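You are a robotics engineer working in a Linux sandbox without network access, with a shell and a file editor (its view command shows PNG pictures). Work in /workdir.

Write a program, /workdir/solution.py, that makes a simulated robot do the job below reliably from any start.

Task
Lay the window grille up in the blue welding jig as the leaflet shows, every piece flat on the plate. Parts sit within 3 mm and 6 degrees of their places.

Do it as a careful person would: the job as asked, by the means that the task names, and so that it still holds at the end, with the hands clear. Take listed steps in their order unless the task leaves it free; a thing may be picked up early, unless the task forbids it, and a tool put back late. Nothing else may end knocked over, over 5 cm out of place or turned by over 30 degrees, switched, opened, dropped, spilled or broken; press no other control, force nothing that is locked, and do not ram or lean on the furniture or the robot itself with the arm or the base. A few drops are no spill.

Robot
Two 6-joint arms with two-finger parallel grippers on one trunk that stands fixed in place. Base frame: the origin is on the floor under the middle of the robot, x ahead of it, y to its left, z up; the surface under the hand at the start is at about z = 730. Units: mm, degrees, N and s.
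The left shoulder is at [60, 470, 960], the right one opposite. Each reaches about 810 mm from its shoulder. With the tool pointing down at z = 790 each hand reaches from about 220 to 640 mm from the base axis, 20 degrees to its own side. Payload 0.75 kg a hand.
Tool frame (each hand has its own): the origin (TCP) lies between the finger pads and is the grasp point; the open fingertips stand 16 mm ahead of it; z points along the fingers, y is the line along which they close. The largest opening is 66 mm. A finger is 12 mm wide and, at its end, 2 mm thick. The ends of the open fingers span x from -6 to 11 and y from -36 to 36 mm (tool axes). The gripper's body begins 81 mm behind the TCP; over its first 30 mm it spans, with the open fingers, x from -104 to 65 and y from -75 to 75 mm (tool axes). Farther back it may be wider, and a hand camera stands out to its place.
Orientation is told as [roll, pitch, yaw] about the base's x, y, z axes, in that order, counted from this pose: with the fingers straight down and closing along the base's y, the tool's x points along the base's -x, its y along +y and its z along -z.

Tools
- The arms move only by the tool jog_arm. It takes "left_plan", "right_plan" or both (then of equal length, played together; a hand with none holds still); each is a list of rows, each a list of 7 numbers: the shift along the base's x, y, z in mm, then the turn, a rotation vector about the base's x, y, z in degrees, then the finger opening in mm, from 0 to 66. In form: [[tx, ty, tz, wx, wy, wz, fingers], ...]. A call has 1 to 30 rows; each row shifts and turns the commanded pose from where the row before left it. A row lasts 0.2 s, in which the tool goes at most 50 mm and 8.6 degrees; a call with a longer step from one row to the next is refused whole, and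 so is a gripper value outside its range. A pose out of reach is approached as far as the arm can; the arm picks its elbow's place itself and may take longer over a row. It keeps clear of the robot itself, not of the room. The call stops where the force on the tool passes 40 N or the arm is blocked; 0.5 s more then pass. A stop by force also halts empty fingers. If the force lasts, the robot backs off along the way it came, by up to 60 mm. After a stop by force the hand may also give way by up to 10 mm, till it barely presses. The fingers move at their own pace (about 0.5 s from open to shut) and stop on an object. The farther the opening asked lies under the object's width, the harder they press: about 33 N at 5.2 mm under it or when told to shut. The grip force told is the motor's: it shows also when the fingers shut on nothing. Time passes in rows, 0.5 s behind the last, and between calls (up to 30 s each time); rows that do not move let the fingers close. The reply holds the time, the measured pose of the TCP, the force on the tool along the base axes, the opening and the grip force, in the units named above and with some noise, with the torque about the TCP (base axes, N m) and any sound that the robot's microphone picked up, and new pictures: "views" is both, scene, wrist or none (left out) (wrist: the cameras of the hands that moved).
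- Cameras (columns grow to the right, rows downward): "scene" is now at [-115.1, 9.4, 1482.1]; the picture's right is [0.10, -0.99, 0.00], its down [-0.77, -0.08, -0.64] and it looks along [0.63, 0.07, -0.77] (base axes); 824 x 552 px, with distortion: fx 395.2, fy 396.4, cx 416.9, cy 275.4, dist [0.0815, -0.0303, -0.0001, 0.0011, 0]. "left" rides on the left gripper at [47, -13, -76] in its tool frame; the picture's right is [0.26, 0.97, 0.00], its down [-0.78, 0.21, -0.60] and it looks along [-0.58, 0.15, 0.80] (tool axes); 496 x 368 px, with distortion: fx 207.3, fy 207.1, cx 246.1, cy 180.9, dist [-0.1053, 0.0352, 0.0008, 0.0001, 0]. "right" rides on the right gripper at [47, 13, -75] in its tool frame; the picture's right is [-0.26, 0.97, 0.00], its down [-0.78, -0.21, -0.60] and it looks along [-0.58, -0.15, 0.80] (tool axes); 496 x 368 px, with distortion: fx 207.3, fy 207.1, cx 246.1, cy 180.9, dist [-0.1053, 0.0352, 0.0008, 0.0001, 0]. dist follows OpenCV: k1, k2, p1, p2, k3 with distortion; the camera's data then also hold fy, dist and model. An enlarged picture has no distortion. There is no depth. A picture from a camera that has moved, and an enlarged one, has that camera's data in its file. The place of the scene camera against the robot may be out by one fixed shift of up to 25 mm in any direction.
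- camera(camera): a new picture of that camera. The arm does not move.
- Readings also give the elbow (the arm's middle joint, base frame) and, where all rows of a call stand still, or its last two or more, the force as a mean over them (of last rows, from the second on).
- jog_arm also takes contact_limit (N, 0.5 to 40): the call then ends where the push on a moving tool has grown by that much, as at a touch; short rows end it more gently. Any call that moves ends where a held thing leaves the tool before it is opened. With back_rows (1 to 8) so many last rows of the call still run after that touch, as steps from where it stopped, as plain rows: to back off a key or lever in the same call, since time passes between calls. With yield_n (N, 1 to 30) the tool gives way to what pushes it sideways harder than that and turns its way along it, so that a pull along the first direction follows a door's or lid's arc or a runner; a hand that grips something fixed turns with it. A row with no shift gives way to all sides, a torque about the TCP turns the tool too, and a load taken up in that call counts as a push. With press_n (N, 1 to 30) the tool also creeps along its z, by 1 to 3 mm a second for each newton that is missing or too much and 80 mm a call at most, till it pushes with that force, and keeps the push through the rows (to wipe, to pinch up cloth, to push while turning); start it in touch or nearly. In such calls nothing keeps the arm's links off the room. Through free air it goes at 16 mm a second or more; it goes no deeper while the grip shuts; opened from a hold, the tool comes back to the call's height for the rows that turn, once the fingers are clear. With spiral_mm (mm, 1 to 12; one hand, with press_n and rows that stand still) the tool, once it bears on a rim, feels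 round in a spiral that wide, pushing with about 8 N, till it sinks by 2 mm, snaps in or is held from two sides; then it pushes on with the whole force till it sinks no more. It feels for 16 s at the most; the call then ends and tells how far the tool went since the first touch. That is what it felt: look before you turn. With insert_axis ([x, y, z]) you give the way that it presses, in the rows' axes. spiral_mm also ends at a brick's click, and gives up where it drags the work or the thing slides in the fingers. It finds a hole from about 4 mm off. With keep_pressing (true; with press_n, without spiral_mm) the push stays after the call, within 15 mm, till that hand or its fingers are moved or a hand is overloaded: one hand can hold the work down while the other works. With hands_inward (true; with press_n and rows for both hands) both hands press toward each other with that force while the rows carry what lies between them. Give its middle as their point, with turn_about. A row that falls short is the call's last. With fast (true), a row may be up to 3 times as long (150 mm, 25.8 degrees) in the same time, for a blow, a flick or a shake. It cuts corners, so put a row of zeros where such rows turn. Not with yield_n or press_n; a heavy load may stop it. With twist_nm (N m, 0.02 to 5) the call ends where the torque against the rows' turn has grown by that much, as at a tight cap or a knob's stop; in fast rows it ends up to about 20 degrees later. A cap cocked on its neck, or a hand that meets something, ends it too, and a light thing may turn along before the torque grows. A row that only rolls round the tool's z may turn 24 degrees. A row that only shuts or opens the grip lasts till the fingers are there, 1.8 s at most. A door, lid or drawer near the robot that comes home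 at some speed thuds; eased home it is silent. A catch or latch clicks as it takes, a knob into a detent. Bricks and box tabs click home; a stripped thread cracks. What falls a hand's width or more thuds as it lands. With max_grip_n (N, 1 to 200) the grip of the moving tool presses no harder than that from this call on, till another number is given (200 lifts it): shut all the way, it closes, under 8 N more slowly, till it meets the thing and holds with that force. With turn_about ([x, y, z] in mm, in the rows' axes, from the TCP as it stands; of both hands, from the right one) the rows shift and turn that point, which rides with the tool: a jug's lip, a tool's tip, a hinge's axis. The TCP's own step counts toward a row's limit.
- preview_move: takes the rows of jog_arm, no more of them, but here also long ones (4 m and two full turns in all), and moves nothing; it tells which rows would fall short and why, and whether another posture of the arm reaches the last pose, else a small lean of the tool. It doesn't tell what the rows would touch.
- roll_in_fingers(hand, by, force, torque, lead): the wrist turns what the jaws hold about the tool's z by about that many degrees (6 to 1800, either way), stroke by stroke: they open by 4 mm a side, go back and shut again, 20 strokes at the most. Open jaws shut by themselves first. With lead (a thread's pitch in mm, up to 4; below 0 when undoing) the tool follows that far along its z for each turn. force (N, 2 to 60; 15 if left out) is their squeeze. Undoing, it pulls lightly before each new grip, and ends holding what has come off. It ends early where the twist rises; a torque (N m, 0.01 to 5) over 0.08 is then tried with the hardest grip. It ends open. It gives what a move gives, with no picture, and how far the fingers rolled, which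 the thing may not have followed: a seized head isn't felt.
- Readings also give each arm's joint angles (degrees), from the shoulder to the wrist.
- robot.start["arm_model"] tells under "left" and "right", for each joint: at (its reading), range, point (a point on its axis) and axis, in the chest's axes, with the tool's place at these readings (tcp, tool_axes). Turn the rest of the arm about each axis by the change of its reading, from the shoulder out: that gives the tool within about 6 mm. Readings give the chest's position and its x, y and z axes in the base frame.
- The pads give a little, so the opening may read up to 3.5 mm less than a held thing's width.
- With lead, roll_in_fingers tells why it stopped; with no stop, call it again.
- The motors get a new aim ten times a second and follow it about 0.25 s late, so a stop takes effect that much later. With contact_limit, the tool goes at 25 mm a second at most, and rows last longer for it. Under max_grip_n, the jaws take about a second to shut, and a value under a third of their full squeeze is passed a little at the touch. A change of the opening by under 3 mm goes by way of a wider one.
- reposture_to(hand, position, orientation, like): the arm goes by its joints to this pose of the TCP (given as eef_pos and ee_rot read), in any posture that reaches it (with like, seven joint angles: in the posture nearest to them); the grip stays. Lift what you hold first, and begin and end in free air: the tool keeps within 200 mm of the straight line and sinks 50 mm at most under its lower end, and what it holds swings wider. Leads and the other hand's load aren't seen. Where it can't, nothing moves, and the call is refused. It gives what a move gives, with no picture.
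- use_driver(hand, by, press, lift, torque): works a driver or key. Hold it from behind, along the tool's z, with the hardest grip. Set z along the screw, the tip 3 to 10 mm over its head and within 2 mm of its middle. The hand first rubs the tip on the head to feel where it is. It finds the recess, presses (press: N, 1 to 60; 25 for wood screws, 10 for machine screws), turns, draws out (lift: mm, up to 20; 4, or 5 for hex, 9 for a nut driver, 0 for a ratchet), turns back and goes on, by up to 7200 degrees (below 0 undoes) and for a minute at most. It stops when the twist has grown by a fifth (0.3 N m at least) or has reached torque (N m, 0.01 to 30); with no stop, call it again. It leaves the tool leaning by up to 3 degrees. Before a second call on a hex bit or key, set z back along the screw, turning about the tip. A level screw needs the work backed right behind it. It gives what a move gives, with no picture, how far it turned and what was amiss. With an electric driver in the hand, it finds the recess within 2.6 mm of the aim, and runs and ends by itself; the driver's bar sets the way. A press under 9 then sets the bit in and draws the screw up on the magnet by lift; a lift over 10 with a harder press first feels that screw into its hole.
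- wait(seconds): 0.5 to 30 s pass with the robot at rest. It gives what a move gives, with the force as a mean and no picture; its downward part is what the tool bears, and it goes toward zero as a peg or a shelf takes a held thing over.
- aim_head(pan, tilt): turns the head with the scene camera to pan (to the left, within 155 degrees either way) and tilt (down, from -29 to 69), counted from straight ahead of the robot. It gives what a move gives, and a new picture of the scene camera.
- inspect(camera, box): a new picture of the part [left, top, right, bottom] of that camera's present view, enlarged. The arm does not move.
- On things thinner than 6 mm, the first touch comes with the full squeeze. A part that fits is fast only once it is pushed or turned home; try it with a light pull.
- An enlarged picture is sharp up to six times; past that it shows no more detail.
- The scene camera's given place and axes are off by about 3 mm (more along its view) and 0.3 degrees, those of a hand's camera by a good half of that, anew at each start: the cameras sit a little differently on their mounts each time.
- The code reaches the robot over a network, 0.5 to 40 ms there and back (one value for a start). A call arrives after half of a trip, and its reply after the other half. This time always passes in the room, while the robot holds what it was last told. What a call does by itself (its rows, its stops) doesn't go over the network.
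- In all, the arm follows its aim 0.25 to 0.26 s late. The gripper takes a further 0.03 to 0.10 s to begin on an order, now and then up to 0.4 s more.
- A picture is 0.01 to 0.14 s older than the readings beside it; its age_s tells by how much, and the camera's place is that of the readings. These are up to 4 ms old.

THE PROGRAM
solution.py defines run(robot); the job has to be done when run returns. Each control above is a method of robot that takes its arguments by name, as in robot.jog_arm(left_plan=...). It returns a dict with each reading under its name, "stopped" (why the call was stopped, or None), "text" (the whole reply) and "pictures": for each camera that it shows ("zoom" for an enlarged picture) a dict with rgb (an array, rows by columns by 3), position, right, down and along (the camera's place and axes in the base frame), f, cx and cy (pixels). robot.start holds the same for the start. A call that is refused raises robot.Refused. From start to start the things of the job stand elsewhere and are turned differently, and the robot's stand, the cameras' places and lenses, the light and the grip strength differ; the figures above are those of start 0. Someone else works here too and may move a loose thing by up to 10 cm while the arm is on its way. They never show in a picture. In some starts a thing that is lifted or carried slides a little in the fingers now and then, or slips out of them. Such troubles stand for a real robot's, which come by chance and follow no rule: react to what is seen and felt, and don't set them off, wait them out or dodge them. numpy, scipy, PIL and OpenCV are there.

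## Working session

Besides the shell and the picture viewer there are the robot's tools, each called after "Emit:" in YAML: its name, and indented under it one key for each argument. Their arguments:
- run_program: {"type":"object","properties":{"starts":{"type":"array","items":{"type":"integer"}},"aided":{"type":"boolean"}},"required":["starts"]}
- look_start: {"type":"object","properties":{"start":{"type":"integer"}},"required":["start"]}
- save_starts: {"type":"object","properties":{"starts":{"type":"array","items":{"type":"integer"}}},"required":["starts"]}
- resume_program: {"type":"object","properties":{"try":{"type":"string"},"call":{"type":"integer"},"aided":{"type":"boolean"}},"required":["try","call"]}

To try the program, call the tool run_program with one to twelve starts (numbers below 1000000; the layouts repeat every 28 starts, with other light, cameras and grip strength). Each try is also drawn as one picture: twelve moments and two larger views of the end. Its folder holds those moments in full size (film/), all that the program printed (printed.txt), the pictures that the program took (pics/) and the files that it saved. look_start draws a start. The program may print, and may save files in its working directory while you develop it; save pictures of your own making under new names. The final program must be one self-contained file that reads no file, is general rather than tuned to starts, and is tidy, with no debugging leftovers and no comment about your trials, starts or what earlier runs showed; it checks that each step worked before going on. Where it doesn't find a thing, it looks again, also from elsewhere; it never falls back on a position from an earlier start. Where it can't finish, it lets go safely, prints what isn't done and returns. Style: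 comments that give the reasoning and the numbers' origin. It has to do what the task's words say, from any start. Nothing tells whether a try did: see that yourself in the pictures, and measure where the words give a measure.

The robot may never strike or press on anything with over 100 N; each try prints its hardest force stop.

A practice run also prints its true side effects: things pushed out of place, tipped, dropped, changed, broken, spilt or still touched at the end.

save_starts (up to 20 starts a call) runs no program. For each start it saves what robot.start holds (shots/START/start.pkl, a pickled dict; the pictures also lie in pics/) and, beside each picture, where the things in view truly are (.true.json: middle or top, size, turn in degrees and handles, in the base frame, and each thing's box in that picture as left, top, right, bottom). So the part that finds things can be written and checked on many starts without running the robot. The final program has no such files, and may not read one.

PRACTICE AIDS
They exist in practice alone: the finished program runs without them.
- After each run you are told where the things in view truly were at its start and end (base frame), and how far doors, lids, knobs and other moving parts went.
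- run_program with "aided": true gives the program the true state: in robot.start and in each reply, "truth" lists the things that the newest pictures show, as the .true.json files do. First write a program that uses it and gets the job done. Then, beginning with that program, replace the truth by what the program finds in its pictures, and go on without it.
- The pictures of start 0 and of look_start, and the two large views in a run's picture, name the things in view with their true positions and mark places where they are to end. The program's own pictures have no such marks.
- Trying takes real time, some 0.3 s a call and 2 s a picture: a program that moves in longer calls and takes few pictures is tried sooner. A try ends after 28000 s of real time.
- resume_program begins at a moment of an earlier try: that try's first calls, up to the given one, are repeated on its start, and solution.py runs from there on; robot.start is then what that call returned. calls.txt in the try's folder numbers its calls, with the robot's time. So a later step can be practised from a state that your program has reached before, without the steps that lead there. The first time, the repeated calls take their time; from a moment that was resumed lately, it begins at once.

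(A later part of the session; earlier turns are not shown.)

```bash
cd /workdir && ls && wc -l src/* && cat build.sh && cat dev/tail.py
```

```text
build.sh
dev
pics
runs
shots
solution.py
src
start0
   71 src/10_geometry.py
  155 src/20_shapes.py
   61 src/30_kinematics.py
  262 src/40_vision.py
  234 src/45_finding.py
  280 src/50_arm.py
  237 src/55_planning.py
  505 src/60_job.py
 1805 total
#!/bin/bash
# build.sh            -> final solution.py
# build.sh dev [python lines] [checkpoint file] -> with logging tail
cd /workdir
cat src/[0-9]*.py > solution.py
if [ "$1" = dev ]; then
  cat dev/tail.py >> solution.py
  if [ -n "$3" ]; then echo "STATE='$(base64 -w0 $3)'; FROM=$(basename $3 .pkl | tr -d ck); ENTRY=lambda job: job.fill()" >> solution.py; fi
  echo -e "$2" >> solution.py
fi
python3 -c "import solution" && wc -l solution.py


# ======== development only ========
import pickle, io, base64, time, traceback, sys
np.set_printoptions(suppress=True,precision=1,linewidth=220,floatmode='fixed',sign=' ')
class D: troubles=0; n=0; t=0; truth={}; f=None; fits=[]; job=None; pic=0; save=True; last=None
def log(*a):
    if D.f is None: D.f=open('dev.txt','w')
    print('[%d %.0fs]'%(D.n,D.t),*a,file=D.f,flush=True)
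class Proxy:
    def __init__(s,r): s.r=r; s.start=r.start; s.Refused=r.Refused
    def __getattr__(s,name):
        f=getattr(s.r,name)
        def call(**k):
            r=f(**k); D.n+=1; D.t=r.get('time',D.t); D.last=r
            if r.get('stopped'): log('STOPPED',name,r['stopped'])
            if 'sound' in r or 'thud' in r.get('text',''): log('SOUND',[l for l in r['text'].split('\n') if 'sound' in l or 'thud' in l])
            if r.get('truth'): D.truth=r['truth']
            return r
        return call
def short(k): return {'long mitred tube':'LONG','short mitred tube':'SHORT','square-cut tube':'BAR','brass square':'SQUARE','round hoop':'HOOP','brass oval':'OVAL'}[k.name]
def where(p): return '%s(%.0f,%.0f,%.0f y%.0f t%.0f)'%(short(p.kind),*p.pose[:3,3],heading(p.pose),tilt(p.pose))
_fit=Fit.__init__
def fit_init(s,*a,**k):
    _fit(s,*a,**k); D.fits.append(s); del D.fits[:-30]
Fit.__init__=fit_init
def snap(label,fit):
    log('   fit',label,'s',np.round(np.array(fit.supports)*100).astype(int),'seen %.0f'%fit.seen,'d',gap(fit.guess,fit.pose),'sd',np.sqrt(np.diag(fit.covariance)),'#%d'%D.pic)
    if not D.save: return
    ims=[]
    for v in fit.views:
        im=v.rgb[:,:,::-1].copy(); k=736/im.shape[0] if im.shape[1]<900 else 1; im=cv2.resize(im,None,fx=k,fy=k,interpolation=cv2.INTER_CUBIC)
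        p,t=v.marks(fit.body,fit.pose,2.5)
        if len(p):
            for u in (v.pixels(carry(fit.pose,p))+.5)*k-.5: cv2.circle(im,(int(u[0]*8),int(u[1]*8)),9,(0,0,255),-1,cv2.LINE_AA,3)
        ims.append(im[:736] if len(fit.views)>1 else im)
    cv2.imwrite('f%03d.jpg'%D.pic,np.hstack(ims),[1,85])
    if KEEP: pickle.dump([dict(rgb=v.rgb,f=v.f,cx=v.centre[0],cy=v.centre[1],pose=v.pose) for v in fit.views]+[fit.guess,fit.doubt,fit.pose],open('f%03d.pkl'%D.pic,'wb'))
    D.pic+=1
def wrap(cls,name,before=None,after=None):
    f=getattr(cls,name)
    def g(s,*a,**k):
        if before: before(s,*a,**k)
        r=f(s,*a,**k)
        if after: after(s,r,*a,**k)
        return r
    setattr(cls,name,g)
class Pk(pickle.Pickler):
    def persistent_id(s,o):
        if isinstance(o,Proxy): return 'robot'
        if isinstance(o,Kind): return 'k%d'%KINDS.index(o)
        if isinstance(o,Slot): return 's%d'%SLOTS.index(o)
        if isinstance(o,type) and o.__name__ in('Job','Arm','Part','Head'): return 'c'+o.__name__
def load(b,robot):
    class U(pickle.Unpickler):
        def persistent_load(s,i): return robot if i=='robot' else KINDS[int(i[1:])] if i[0]=='k' else SLOTS[int(i[1:])] if i[0]=='s' else globals()[i[1:]]
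    return U(io.BytesIO(b)).load()
def checkpoint(job,*a,**k):
    with open('ck%d.pkl'%D.n,'wb') as f: Pk(f).dump(job)
    log('checkpoint')
_tr=Trouble.__init__
def tr_init(s,*a):
    _tr(s,*a); log('TROUBLE',*a)
    if D.fits: snap('last',D.fits[-1])
    D.troubles+=1
    if D.troubles>MAX_TROUBLES: raise KeyboardInterrupt
Trouble.__init__=tr_init
def best_recent(body):
    fs=[]
    for f in D.fits[::-1]:
        if f.body is not body or f.views is not D.fits[-1].views: break
        fs.append(f)
    return fs
_play=play
def play(plans):
    _play(plans)
    with open('lag.txt','a') as f:
        for a in plans: print(D.n,sys._getframe(1).f_code.co_name,a.side,0 if a.part is None else 1,*np.round(np.r_[a.q,joints(a.side,a.command)-a.q,a.slack,D.last[a.side+'_wrist_force']],2),file=f)
wrap(Job,'advance',before=checkpoint)
wrap(Job,'survey',after=lambda j,r,*a:log('survey jig',numbers(j.jig),len(j.parts),' '.join(where(p) for p in j.loose_parts()),'empty',len(j.empty_slots())))
wrap(Job,'calibrate',after=lambda j,r,a:log('calibrated',a.side,a.errors,gap(a.told_mount,a.mount)[:3]))
def pick_before(j,a,p,n,t):
    g=GRASPS[p.kind]; R=g.poses[n]
    log('PICK',a.side,where(p),'roll %.0f lean %.0f w%d open %.0f tip'%(np.degrees(np.arcsin(R[2,1])),np.degrees(np.arctan2(R[2,0],-R[2,2])),g.widths[n],g.openings[n]),carry(R,TIP),'q',a.solve(t))
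wrap(Job,'pick',before=pick_before)
def home_before(a,goal,low):
    if a.part is None: snap('before grasp',D.fits[-1])
    D.goal=goal
wrap(Arm,'home_in',before=home_before)
wrap(Arm,'slide',after=lambda a,r,*g,**k:log('   slide',len(g),'miss',a.miss(g[-1]),'F',np.array(D.last[a.side+'_wrist_force']),'w',a.width) if VERBOSE else None)
wrap(Arm,'travel',after=lambda a,r,g,z:log('   travel miss',a.miss(g)) if VERBOSE else None)
wrap(Arm,'fingers',after=lambda a,r,o:log('   fingers',o,'->',a.width,'grip',D.last[a.side+'_grip_force']))
def mg_after(j,r,a,views,d):
    snap('grasp',max(best_recent(a.part.kind.body),key=worth)); log('   tip in part',carry(a.grasp,TIP),'roll %.1f lean %.1f'%(np.degrees(np.arcsin(a.grasp[2,1])),np.degrees(np.arctan2(a.grasp[2,0],-a.grasp[2,2]))))
wrap(Job,'measure_grasp',after=mg_after)
wrap(Job,'look_at_jig',after=lambda j,r,a:log('   jig: hand s%.2f seen %.0f'%(D.fits[-1].support,D.fits[-1].seen),'arm-world',gap(j.jig,r[0]),'jig',numbers(j.jig)[[0,1,5]]))
def lay_before(j,a,slot,way): D.part=a.part; log('LAY',a.side,short(slot.kind),slot.place[:2,3],'side',unit(way[1,:2,3]-slot.place[:2,3]),'q',a.solve(j.jig@way[0]@a.grasp))
def lay_after(j,r,a,slot,way):
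    for f in best_recent(slot.kind.body)[::-1]: snap('laid',f)
    log('RESULT',short(slot.kind),'ok' if slot.holds(j.jig,D.part) else 'BAD',np.array(slot.misfit(j.jig,D.part.pose)),(inv(j.jig)@D.part.pose)[:3,3]-slot.place[:3,3])
    if not slot.holds(j.jig,D.part) and STOP_ON_BAD: raise KeyboardInterrupt
wrap(Job,'lay',before=lay_before,after=lay_after)
wrap(Job,'in_hand',after=lambda j,r,a:log('   in hand: off',gap(D.way[-1],r[1]),'top %.1f'%(carry(r[1],a.part.kind.shape.points)[:,2].max()-20)))
wrap(Job,'lead_in',before=lambda j,a,s,w:setattr(D,'way',w),after=lambda j,r,*a:log('LEAD',r))
def pd_before(j,a,*r): D.part=a.part
wrap(Job,'put_down',before=pd_before,after=lambda j,r,*a:log('PUT',where(D.part)))
wrap(Job,'move_jig',before=lambda j,g:(checkpoint(j),log('MOVE JIG',numbers(j.jig),numbers(g))),after=lambda j,r,g:log('moved',numbers(j.jig)))
wrap(Job,'jig_is_at',after=lambda j,r,p:log('   jig at',numbers(p)) if j.arms[0].opening==0 and j.arms[1].opening==0 else None)
def run(robot):
    rb=Proxy(robot); t0=time.time()
    try:
        if STATE:
            job=load(base64.b64decode(STATE),rb); D.n=FROM; job.__dict__.setdefault('checked',False); [a.__dict__.setdefault('astray',False) for a in job.arms]
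        else: job=Job(rb)
        D.job=job
        ENTRY(job)
    except KeyboardInterrupt: print('stopped on bad')
    except Exception: log(traceback.format_exc()); print(traceback.format_exc()[-200:])
    print('calls',D.n,'time %.0f real %.0f'%(D.t,time.time()-t0))
MAX_TROUBLES=1; STATE=None; FROM=0; VERBOSE=True; KEEP=True; STOP_ON_BAD=True
ENTRY=lambda job: job.work()
```

```bash
cd /workdir && cat src/00* src/10_geometry.py src/20_shapes.py src/30_kinematics.py
```

```text
import itertools

import cv2
import numpy as np
from scipy import ndimage
from scipy.spatial import ConvexHull
from scipy.spatial.transform import Rotation

inv = np.linalg.inv
norm = np.linalg.norm


# ----------------------------------------------------------------------------------------------
# Poses: 4 x 4 matrices in mm; angles in degrees.
# ----------------------------------------------------------------------------------------------

def shift(x=0.0, y=0.0, z=0.0):
    pose = np.eye(4)
    pose[:3, 3] = x, y, z
    return pose


def turn(x=0.0, y=0.0, z=0.0):
    """The pose that turns by this rotation vector."""
    pose = np.eye(4)
    pose[:3, :3] = cv2.Rodrigues(np.radians(np.array([x, y, z], float)))[0]
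    return pose


def motion(v):
    """A shift and a rotation vector, six numbers, as a pose."""
    return shift(*v[:3]) @ turn(*v[3:])


def numbers(pose):
    """The reverse of motion()."""
    return np.r_[pose[:3, 3], Rotation.from_matrix(pose[:3, :3]).as_rotvec(degrees=True)]


def nudged(pose, v):
    """The pose shifted along, and turned in its place about, the outer frame's axes."""
    return shift(*(pose[:3, 3] + v[:3])) @ turn(*v[3:]) @ shift(*-pose[:3, 3]) @ pose


def gap(start, end):
    """The six numbers with which nudged() takes start to end."""
    return np.r_[end[:3, 3] - start[:3, 3], numbers(end @ inv(start))[3:]]


def carry(pose, points):
    """Points taken through a pose, or through a stack of poses."""
    points = np.asarray(points, float)
    if pose.ndim == 2:
        return points @ pose[:3, :3].T + pose[:3, 3]
    return points @ pose[..., :3, :3].swapaxes(-1, -2) + pose[..., None, :3, 3]


def heading(pose):
    return np.degrees(np.arctan2(pose[1, 0], pose[0, 0]))


def tilt(pose):
    return np.degrees(np.arccos(np.clip(abs(pose[2, 2]), 0, 1)))


def unit(v):
    return v / np.maximum(norm(v, axis=-1, keepdims=True), 1e-9)


def corners(x, y, z):
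    return np.array(list(itertools.product(x, y, z)), float)


# ----------------------------------------------------------------------------------------------
# Shapes. The sizes were measured in enlarged pictures of the parts, the jig and the gripper.
# ----------------------------------------------------------------------------------------------

class Shape:
    """A rigid thing: convex solids that hide what lies behind them, and edges that may show.

    An edge is its two ends and the normals of the two faces that meet in it.
    """

    def __init__(self, solids, edges=None, creases=True):
        hulls = [ConvexHull(points) for points in solids]
        self.solids = [hull.points[hull.vertices] for hull in hulls]
        self.points = np.concatenate(self.solids)
        self.radius = norm(self.points, axis=1).max()
        faces = [np.unique(hull.equations.round(5), axis=0) for hull in hulls]
        most = max(map(len, faces))
        self.planes = np.array([np.resize(face, (most, 4)) for face in faces])
        if edges is None:
            edges = [[*hull.points[np.delete(hull.simplices[i], k)], *hull.equations[[i, j], :3]]
                     for hull in hulls for i, others in enumerate(hull.neighbors)
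                     for k, j in enumerate(others) if i < j]
        edges = np.array(edges, float)
        bend = np.degrees(np.arccos(np.clip((edges[:, 2] * edges[:, 3]).sum(1), -1, 1)))
        self.edges, bend = edges[bend > 1], bend[bend > 1]
        # How surely an edge shows where it is no outline: a chamfer's often does not, a facet's never.
        self.sharp = creases * np.select([bend > 50, bend > 40], [1, 0.35])

    def hides(self, points, eye, margin):
        """Which points (in the shape's own frame) cannot be seen from the eye, or each from its own."""
        rays = unit(eye - points)
        near = np.flatnonzero(norm(np.cross(points, rays), axis=1) < self.radius + 2)
        hidden = np.zeros(len(points), bool)
        at_point, at_eye = (np.moveaxis(self.planes[..., :3] @ ends.T, -1, 0) + self.planes[..., 3] - margin
                            for ends in (points[near], eye[near] if eye.ndim > 1 else eye[None]))
        cross = at_point / (at_point - at_eye + 1e-12)
        enter = np.where(at_point > 0, np.where(at_eye > 0, 2, cross), 0).max(-1)
        leave = np.where(at_eye > 0, cross, 1).min(-1)
        hidden[near] = (enter < leave).any(-1)
        return hidden


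def tube_shape(length, mitred):
    """Along x; a mitred tube has its long side at +y. Its round edges look like chamfers of 1.25 mm."""
    def ends(section):
        reach = np.outer(length / 2 - mitred * (10 - section[:, 1]), [1, 0, 0])
        return section - reach, section + reach

    solids = [np.concatenate(ends(np.r_[corners([0], (-10, 10), (-8.75, 8.75)), corners([0], (-8.75, 8.75), (-10, 10))]))]
    # The bore's edges at the ends keep the outline from being mistaken for them.
    mouths = [[mouth[i - 1], mouth[i], unit(np.array([sign, -mitred, 0])), -unit((mouth[i - 1] + mouth[i]) * [0, 1, 1])]
              for sign, mouth in zip((-1, 1), ends(np.c_[np.zeros(4), square(8.5)])) for i in range(4)]
    return Shape(solids, np.r_[Shape(solids).edges, mouths])


def ring_shape(outer, inner):
    """A strip 20 mm high between two anticlockwise outlines."""
    up, solids, edges = np.array([0, 0, 1.0]), [], []
    loops = [np.c_[outline, np.zeros(len(outline))] for outline in (outer, inner)]
    for i in range(len(outer)):
        solids.append([loop[k] + up * z for loop in loops for k in (i - 1, i) for z in (-10, 10)])
        for loop, out in zip(loops, (1, -1)):
            before, a, b = loop[i - 2], loop[i - 1], loop[i]
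            wall = out * unit(np.cross(b - a, up))
            edges += [[a + up * z, b + up * z, wall, np.sign(z) * up] for z in (-10, 10)]
            edges.append([a - up * 10, a + up * 10, wall, out * unit(np.cross(a - before, up))])
    return Shape(solids, edges)


def ellipse(a, b, count=40):
    angles = np.arange(count) * 2 * np.pi / count
    return np.c_[a * np.cos(angles), b * np.sin(angles)]


def square(half):
    return np.array([[1, 1], [-1, 1], [-1, -1], [1, -1]]) * half


def box_shape(x, y, z):
    return Shape([corners(x, y, z)])


def pin_shape(radius, height):
    rings = [(1, 0), (1, height - radius), (0.8, height - 0.4 * radius), (0.35, height - 0.06 * radius)]
    return Shape([np.concatenate([np.c_[ellipse(radius * k, radius * k, 10), np.full(10, z)]
                                  for k, z in rings])])


class Kind:
    """A sort of part. Its frame is in its middle, with z up when it lies as it has to."""

    def __init__(self, name, count, shape, width, spins, rolls=(0, 180)):
        self.name, self.count, self.shape, self.width = name, count, shape, width
        self.is_tube = width == 20
        self.is_mitred = self.is_tube and len(spins) == 1
        self.is_round = len(spins) > 4
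        self.spins = np.array([turn(z=angle) for angle in spins])
        self.flips = np.array([turn(y=angle) if self.is_mitred else turn(x=angle) for angle in rolls])
        self.body = [(shape, np.eye(4))]

    def upright(self, pose):
        """Of the poses that look the same, the one whose z points up the most."""
        alike = pose @ self.flips
        return alike[np.argmax(alike[:, 2, 2])]


LONG = Kind("long mitred tube", 2, tube_shape(238.3, True), 20, [0])
SHORT = Kind("short mitred tube", 2, tube_shape(197.3, True), 20, [0])
BAR = Kind("square-cut tube", 2, tube_shape(157, False), 20, [0, 180], (0, 90, 180, 270))
SQUARE = Kind("brass square", 2, ring_shape(square(18.7), square(17)), 38, [0, 90, 180, 270])
HOOP = Kind("round hoop", 4, ring_shape(ellipse(25.85, 25.85), ellipse(24, 24)), 52, range(0, 360, 15))
OVAL = Kind("brass oval", 2, ring_shape(ellipse(38.85, 25.85), ellipse(37, 24)), 52, [0, 180])
KINDS = [LONG, SHORT, BAR, SQUARE, HOOP, OVAL]           # in the order of the leaflet's steps

# The jig's frame is in the middle of the plate's top, with x along its long side. Plate and job
# board are each 12 mm thick; the board's frame is in the middle of its top.
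SLAB = 12.0
SIGNS = list(itertools.product((-1, 1), (-1, 1)))
PLATE = Shape([np.r_[corners((-145, 145), (-125, 125), (-SLAB, -1)),
                     corners((-144.2, 144.2), (-124.2, 124.2), [0])]])
BLOCK = Shape([np.r_[corners((-18, 18), (-7, 7), (0, 8)), corners((-14, 14), (-3, 3), [12])]])
STOP_PIN, SQUARE_PIN = pin_shape(2.5, 8.2), pin_shape(2.0, 7.3)
BLOCK_PLACES = ([shift(i * 98.2, j * 107.05) for i, j in SIGNS]
                + [shift(i * 127.4, j * 77.9) @ turn(z=90) for i, j in SIGNS])
JIG = ([(PLATE, np.eye(4))] + [(BLOCK, place) for place in BLOCK_PLACES]
       + [(STOP_PIN, shift(i * x, j * 76.4)) for i, j in SIGNS for x in (23.6, 49.5, 96.75)]
       + [(SQUARE_PIN, shift(i * 73.1, j * 18.57)) for i, j in SIGNS])
BOARD_HALF = np.array([430.0, 200.0])
BOARD = [(box_shape((-430, 430), (-200, 200), (-SLAB, 0)), np.eye(4))]

# One finger in the tool's frame, with y counted outward from its gripping face: a pointed blade
# on a thick root. Each row is a section: its z, then its span in x and in y.
FINGER_SECTIONS = [(16, -0.7, 9.3, 0, 1.4), (-15, -11.3, 15.5, 2.9, 15), (-38, -18, 19, 5, 20),
                   (-48, -19, 29, 6, 24.5), (-81, -21, 21, 7, 25)]
FINGER_SOLIDS = {side: [np.concatenate([corners((x0, x1), (side * y0, side * y1), [z]) for z, x0, x1, y0, y1 in rows])
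                        for rows in (FINGER_SECTIONS[:2], FINGER_SECTIONS[1:3], FINGER_SECTIONS[2:])]
                 for side in (-1, 1)}
FINGERS = {side: Shape(solids) for side, solids in FINGER_SOLIDS.items()}
BLADES = {side: Shape(solids[:1], creases=False) for side, solids in FINGER_SOLIDS.items()}
TIP = np.array([4.3, 0.0, 16.0])                          # midway between the fingertips
# The rest of the hand: the fingers' rail, the bracket at -x, the camera at +x and the wrist.
PALM = Shape([corners((-32, 32), (-75, 75), (-115, -81)), corners((-104, 0), (-28, 28), (-150, -81)),
              corners((32, 65), (-26, 26), (-100, -68)), corners((-38, 38), (-38, 38), (-235, -115))])
LINK = box_shape((-30, 330), (-38, 38), (-38, 38))


def placed(body, pose):
    """A body (a list of shapes with their poses) moved as a whole."""
    return [(shape, pose @ place) for shape, place in body]


def finger_body(opening, shapes=FINGERS):
    return [(shapes[side], shift(y=side * opening / 2)) for side in (-1, 1)]


# ----------------------------------------------------------------------------------------------
# Kinematics. The arm is a waist, a shoulder, an elbow and a roll-pitch-roll wrist whose axes meet
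# in one point, so it can be solved in closed form. The lengths follow from robot.start["arm_model"]
# and the angles are counted my own way: all zero has the upper arm upright, the forearm in line
# with it and the hand in line with the forearm.
# ----------------------------------------------------------------------------------------------

SHOULDERS = {"left": np.array([60.0, 470.0, 960.0]), "right": np.array([60.0, -470.0, 960.0])}
UPPER_ARM, FOREARM, HAND = 305.9, 300.0, 199.8
DOWN = turn(y=180)                       # the tool's axes when its orientation reads [0, 0, 0]
FLANGE = turn(y=90)[:3, :3]              # the tool's axes in those of the last joint
# Some degrees inside the joints' stops; an elbow bent by under 16 degrees has no say in the reach.
JOINT_LOW = np.array([-150, -60, 16, -100, 12, -168])
JOINT_HIGH = np.array([150, 80, 135, 100, 120, 168])


def about(axis, degrees):
    """Rotation matrices about a coordinate axis, for any array of angles."""
    c, s = np.cos(np.radians(degrees)), np.sin(np.radians(degrees))
    i, j = (axis + 1) % 3, (axis + 2) % 3
    m = np.zeros(np.shape(degrees) + (3, 3))
    m[..., axis, axis] = 1
    m[..., i, i], m[..., i, j], m[..., j, i], m[..., j, j] = c, -s, s, c
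    return m


def forward(side, q):
    """The tool's pose at joint angles q (six numbers, or rows of six)."""
    q = np.asarray(q, float)
    upper = about(2, q[..., 0]) @ about(1, q[..., 1])
    fore = upper @ about(1, q[..., 2] - 90)
    hand = fore @ about(0, q[..., 3]) @ about(1, q[..., 4]) @ about(0, q[..., 5])
    pose = np.zeros(q.shape[:-1] + (4, 4))
    pose[..., :3, :3] = hand @ FLANGE
    pose[..., :3, 3] = (SHOULDERS[side] + upper[..., 2] * UPPER_ARM + fore[..., 0] * FOREARM
                        + hand[..., 0] * HAND)
    pose[..., 3, 3] = 1
    return pose


def joints(side, pose):
    """The joint angles, elbow up, for a pose or a stack of poses; beyond reach the elbow is 0."""
    w = pose[..., :3, 3] - pose[..., :3, 2] * HAND - SHOULDERS[side]
    cosine = ((w * w).sum(-1) - UPPER_ARM ** 2 - FOREARM ** 2) / (2 * UPPER_ARM * FOREARM)
    elbow = np.arccos(np.clip(cosine, -1, 1))
    waist = np.degrees(np.arctan2(w[..., 1], w[..., 0]))
    shoulder = np.degrees(np.arctan2(np.hypot(w[..., 0], w[..., 1]), w[..., 2])
                          - np.arctan2(FOREARM * np.sin(elbow), UPPER_ARM + FOREARM * np.cos(elbow)))
    elbow = np.degrees(elbow)
    fore = about(2, waist) @ about(1, shoulder + elbow - 90)
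    m = fore.swapaxes(-1, -2) @ pose[..., :3, :3] @ FLANGE.T
    wrist = [np.arctan2(m[..., 1, 0], -m[..., 2, 0]), np.arccos(np.clip(m[..., 0, 0], -1, 1)),
             np.arctan2(m[..., 0, 1], m[..., 0, 2])]
    return np.stack([waist, shoulder, elbow, *np.degrees(wrist)], -1)


def leeway(q):
    """How far the joint nearest to its limit is from it; below 0 the pose is out of reach."""
    return np.minimum(q - JOINT_LOW, JOINT_HIGH - q).min(-1)cat: 'src/00*': No such file or directory
```

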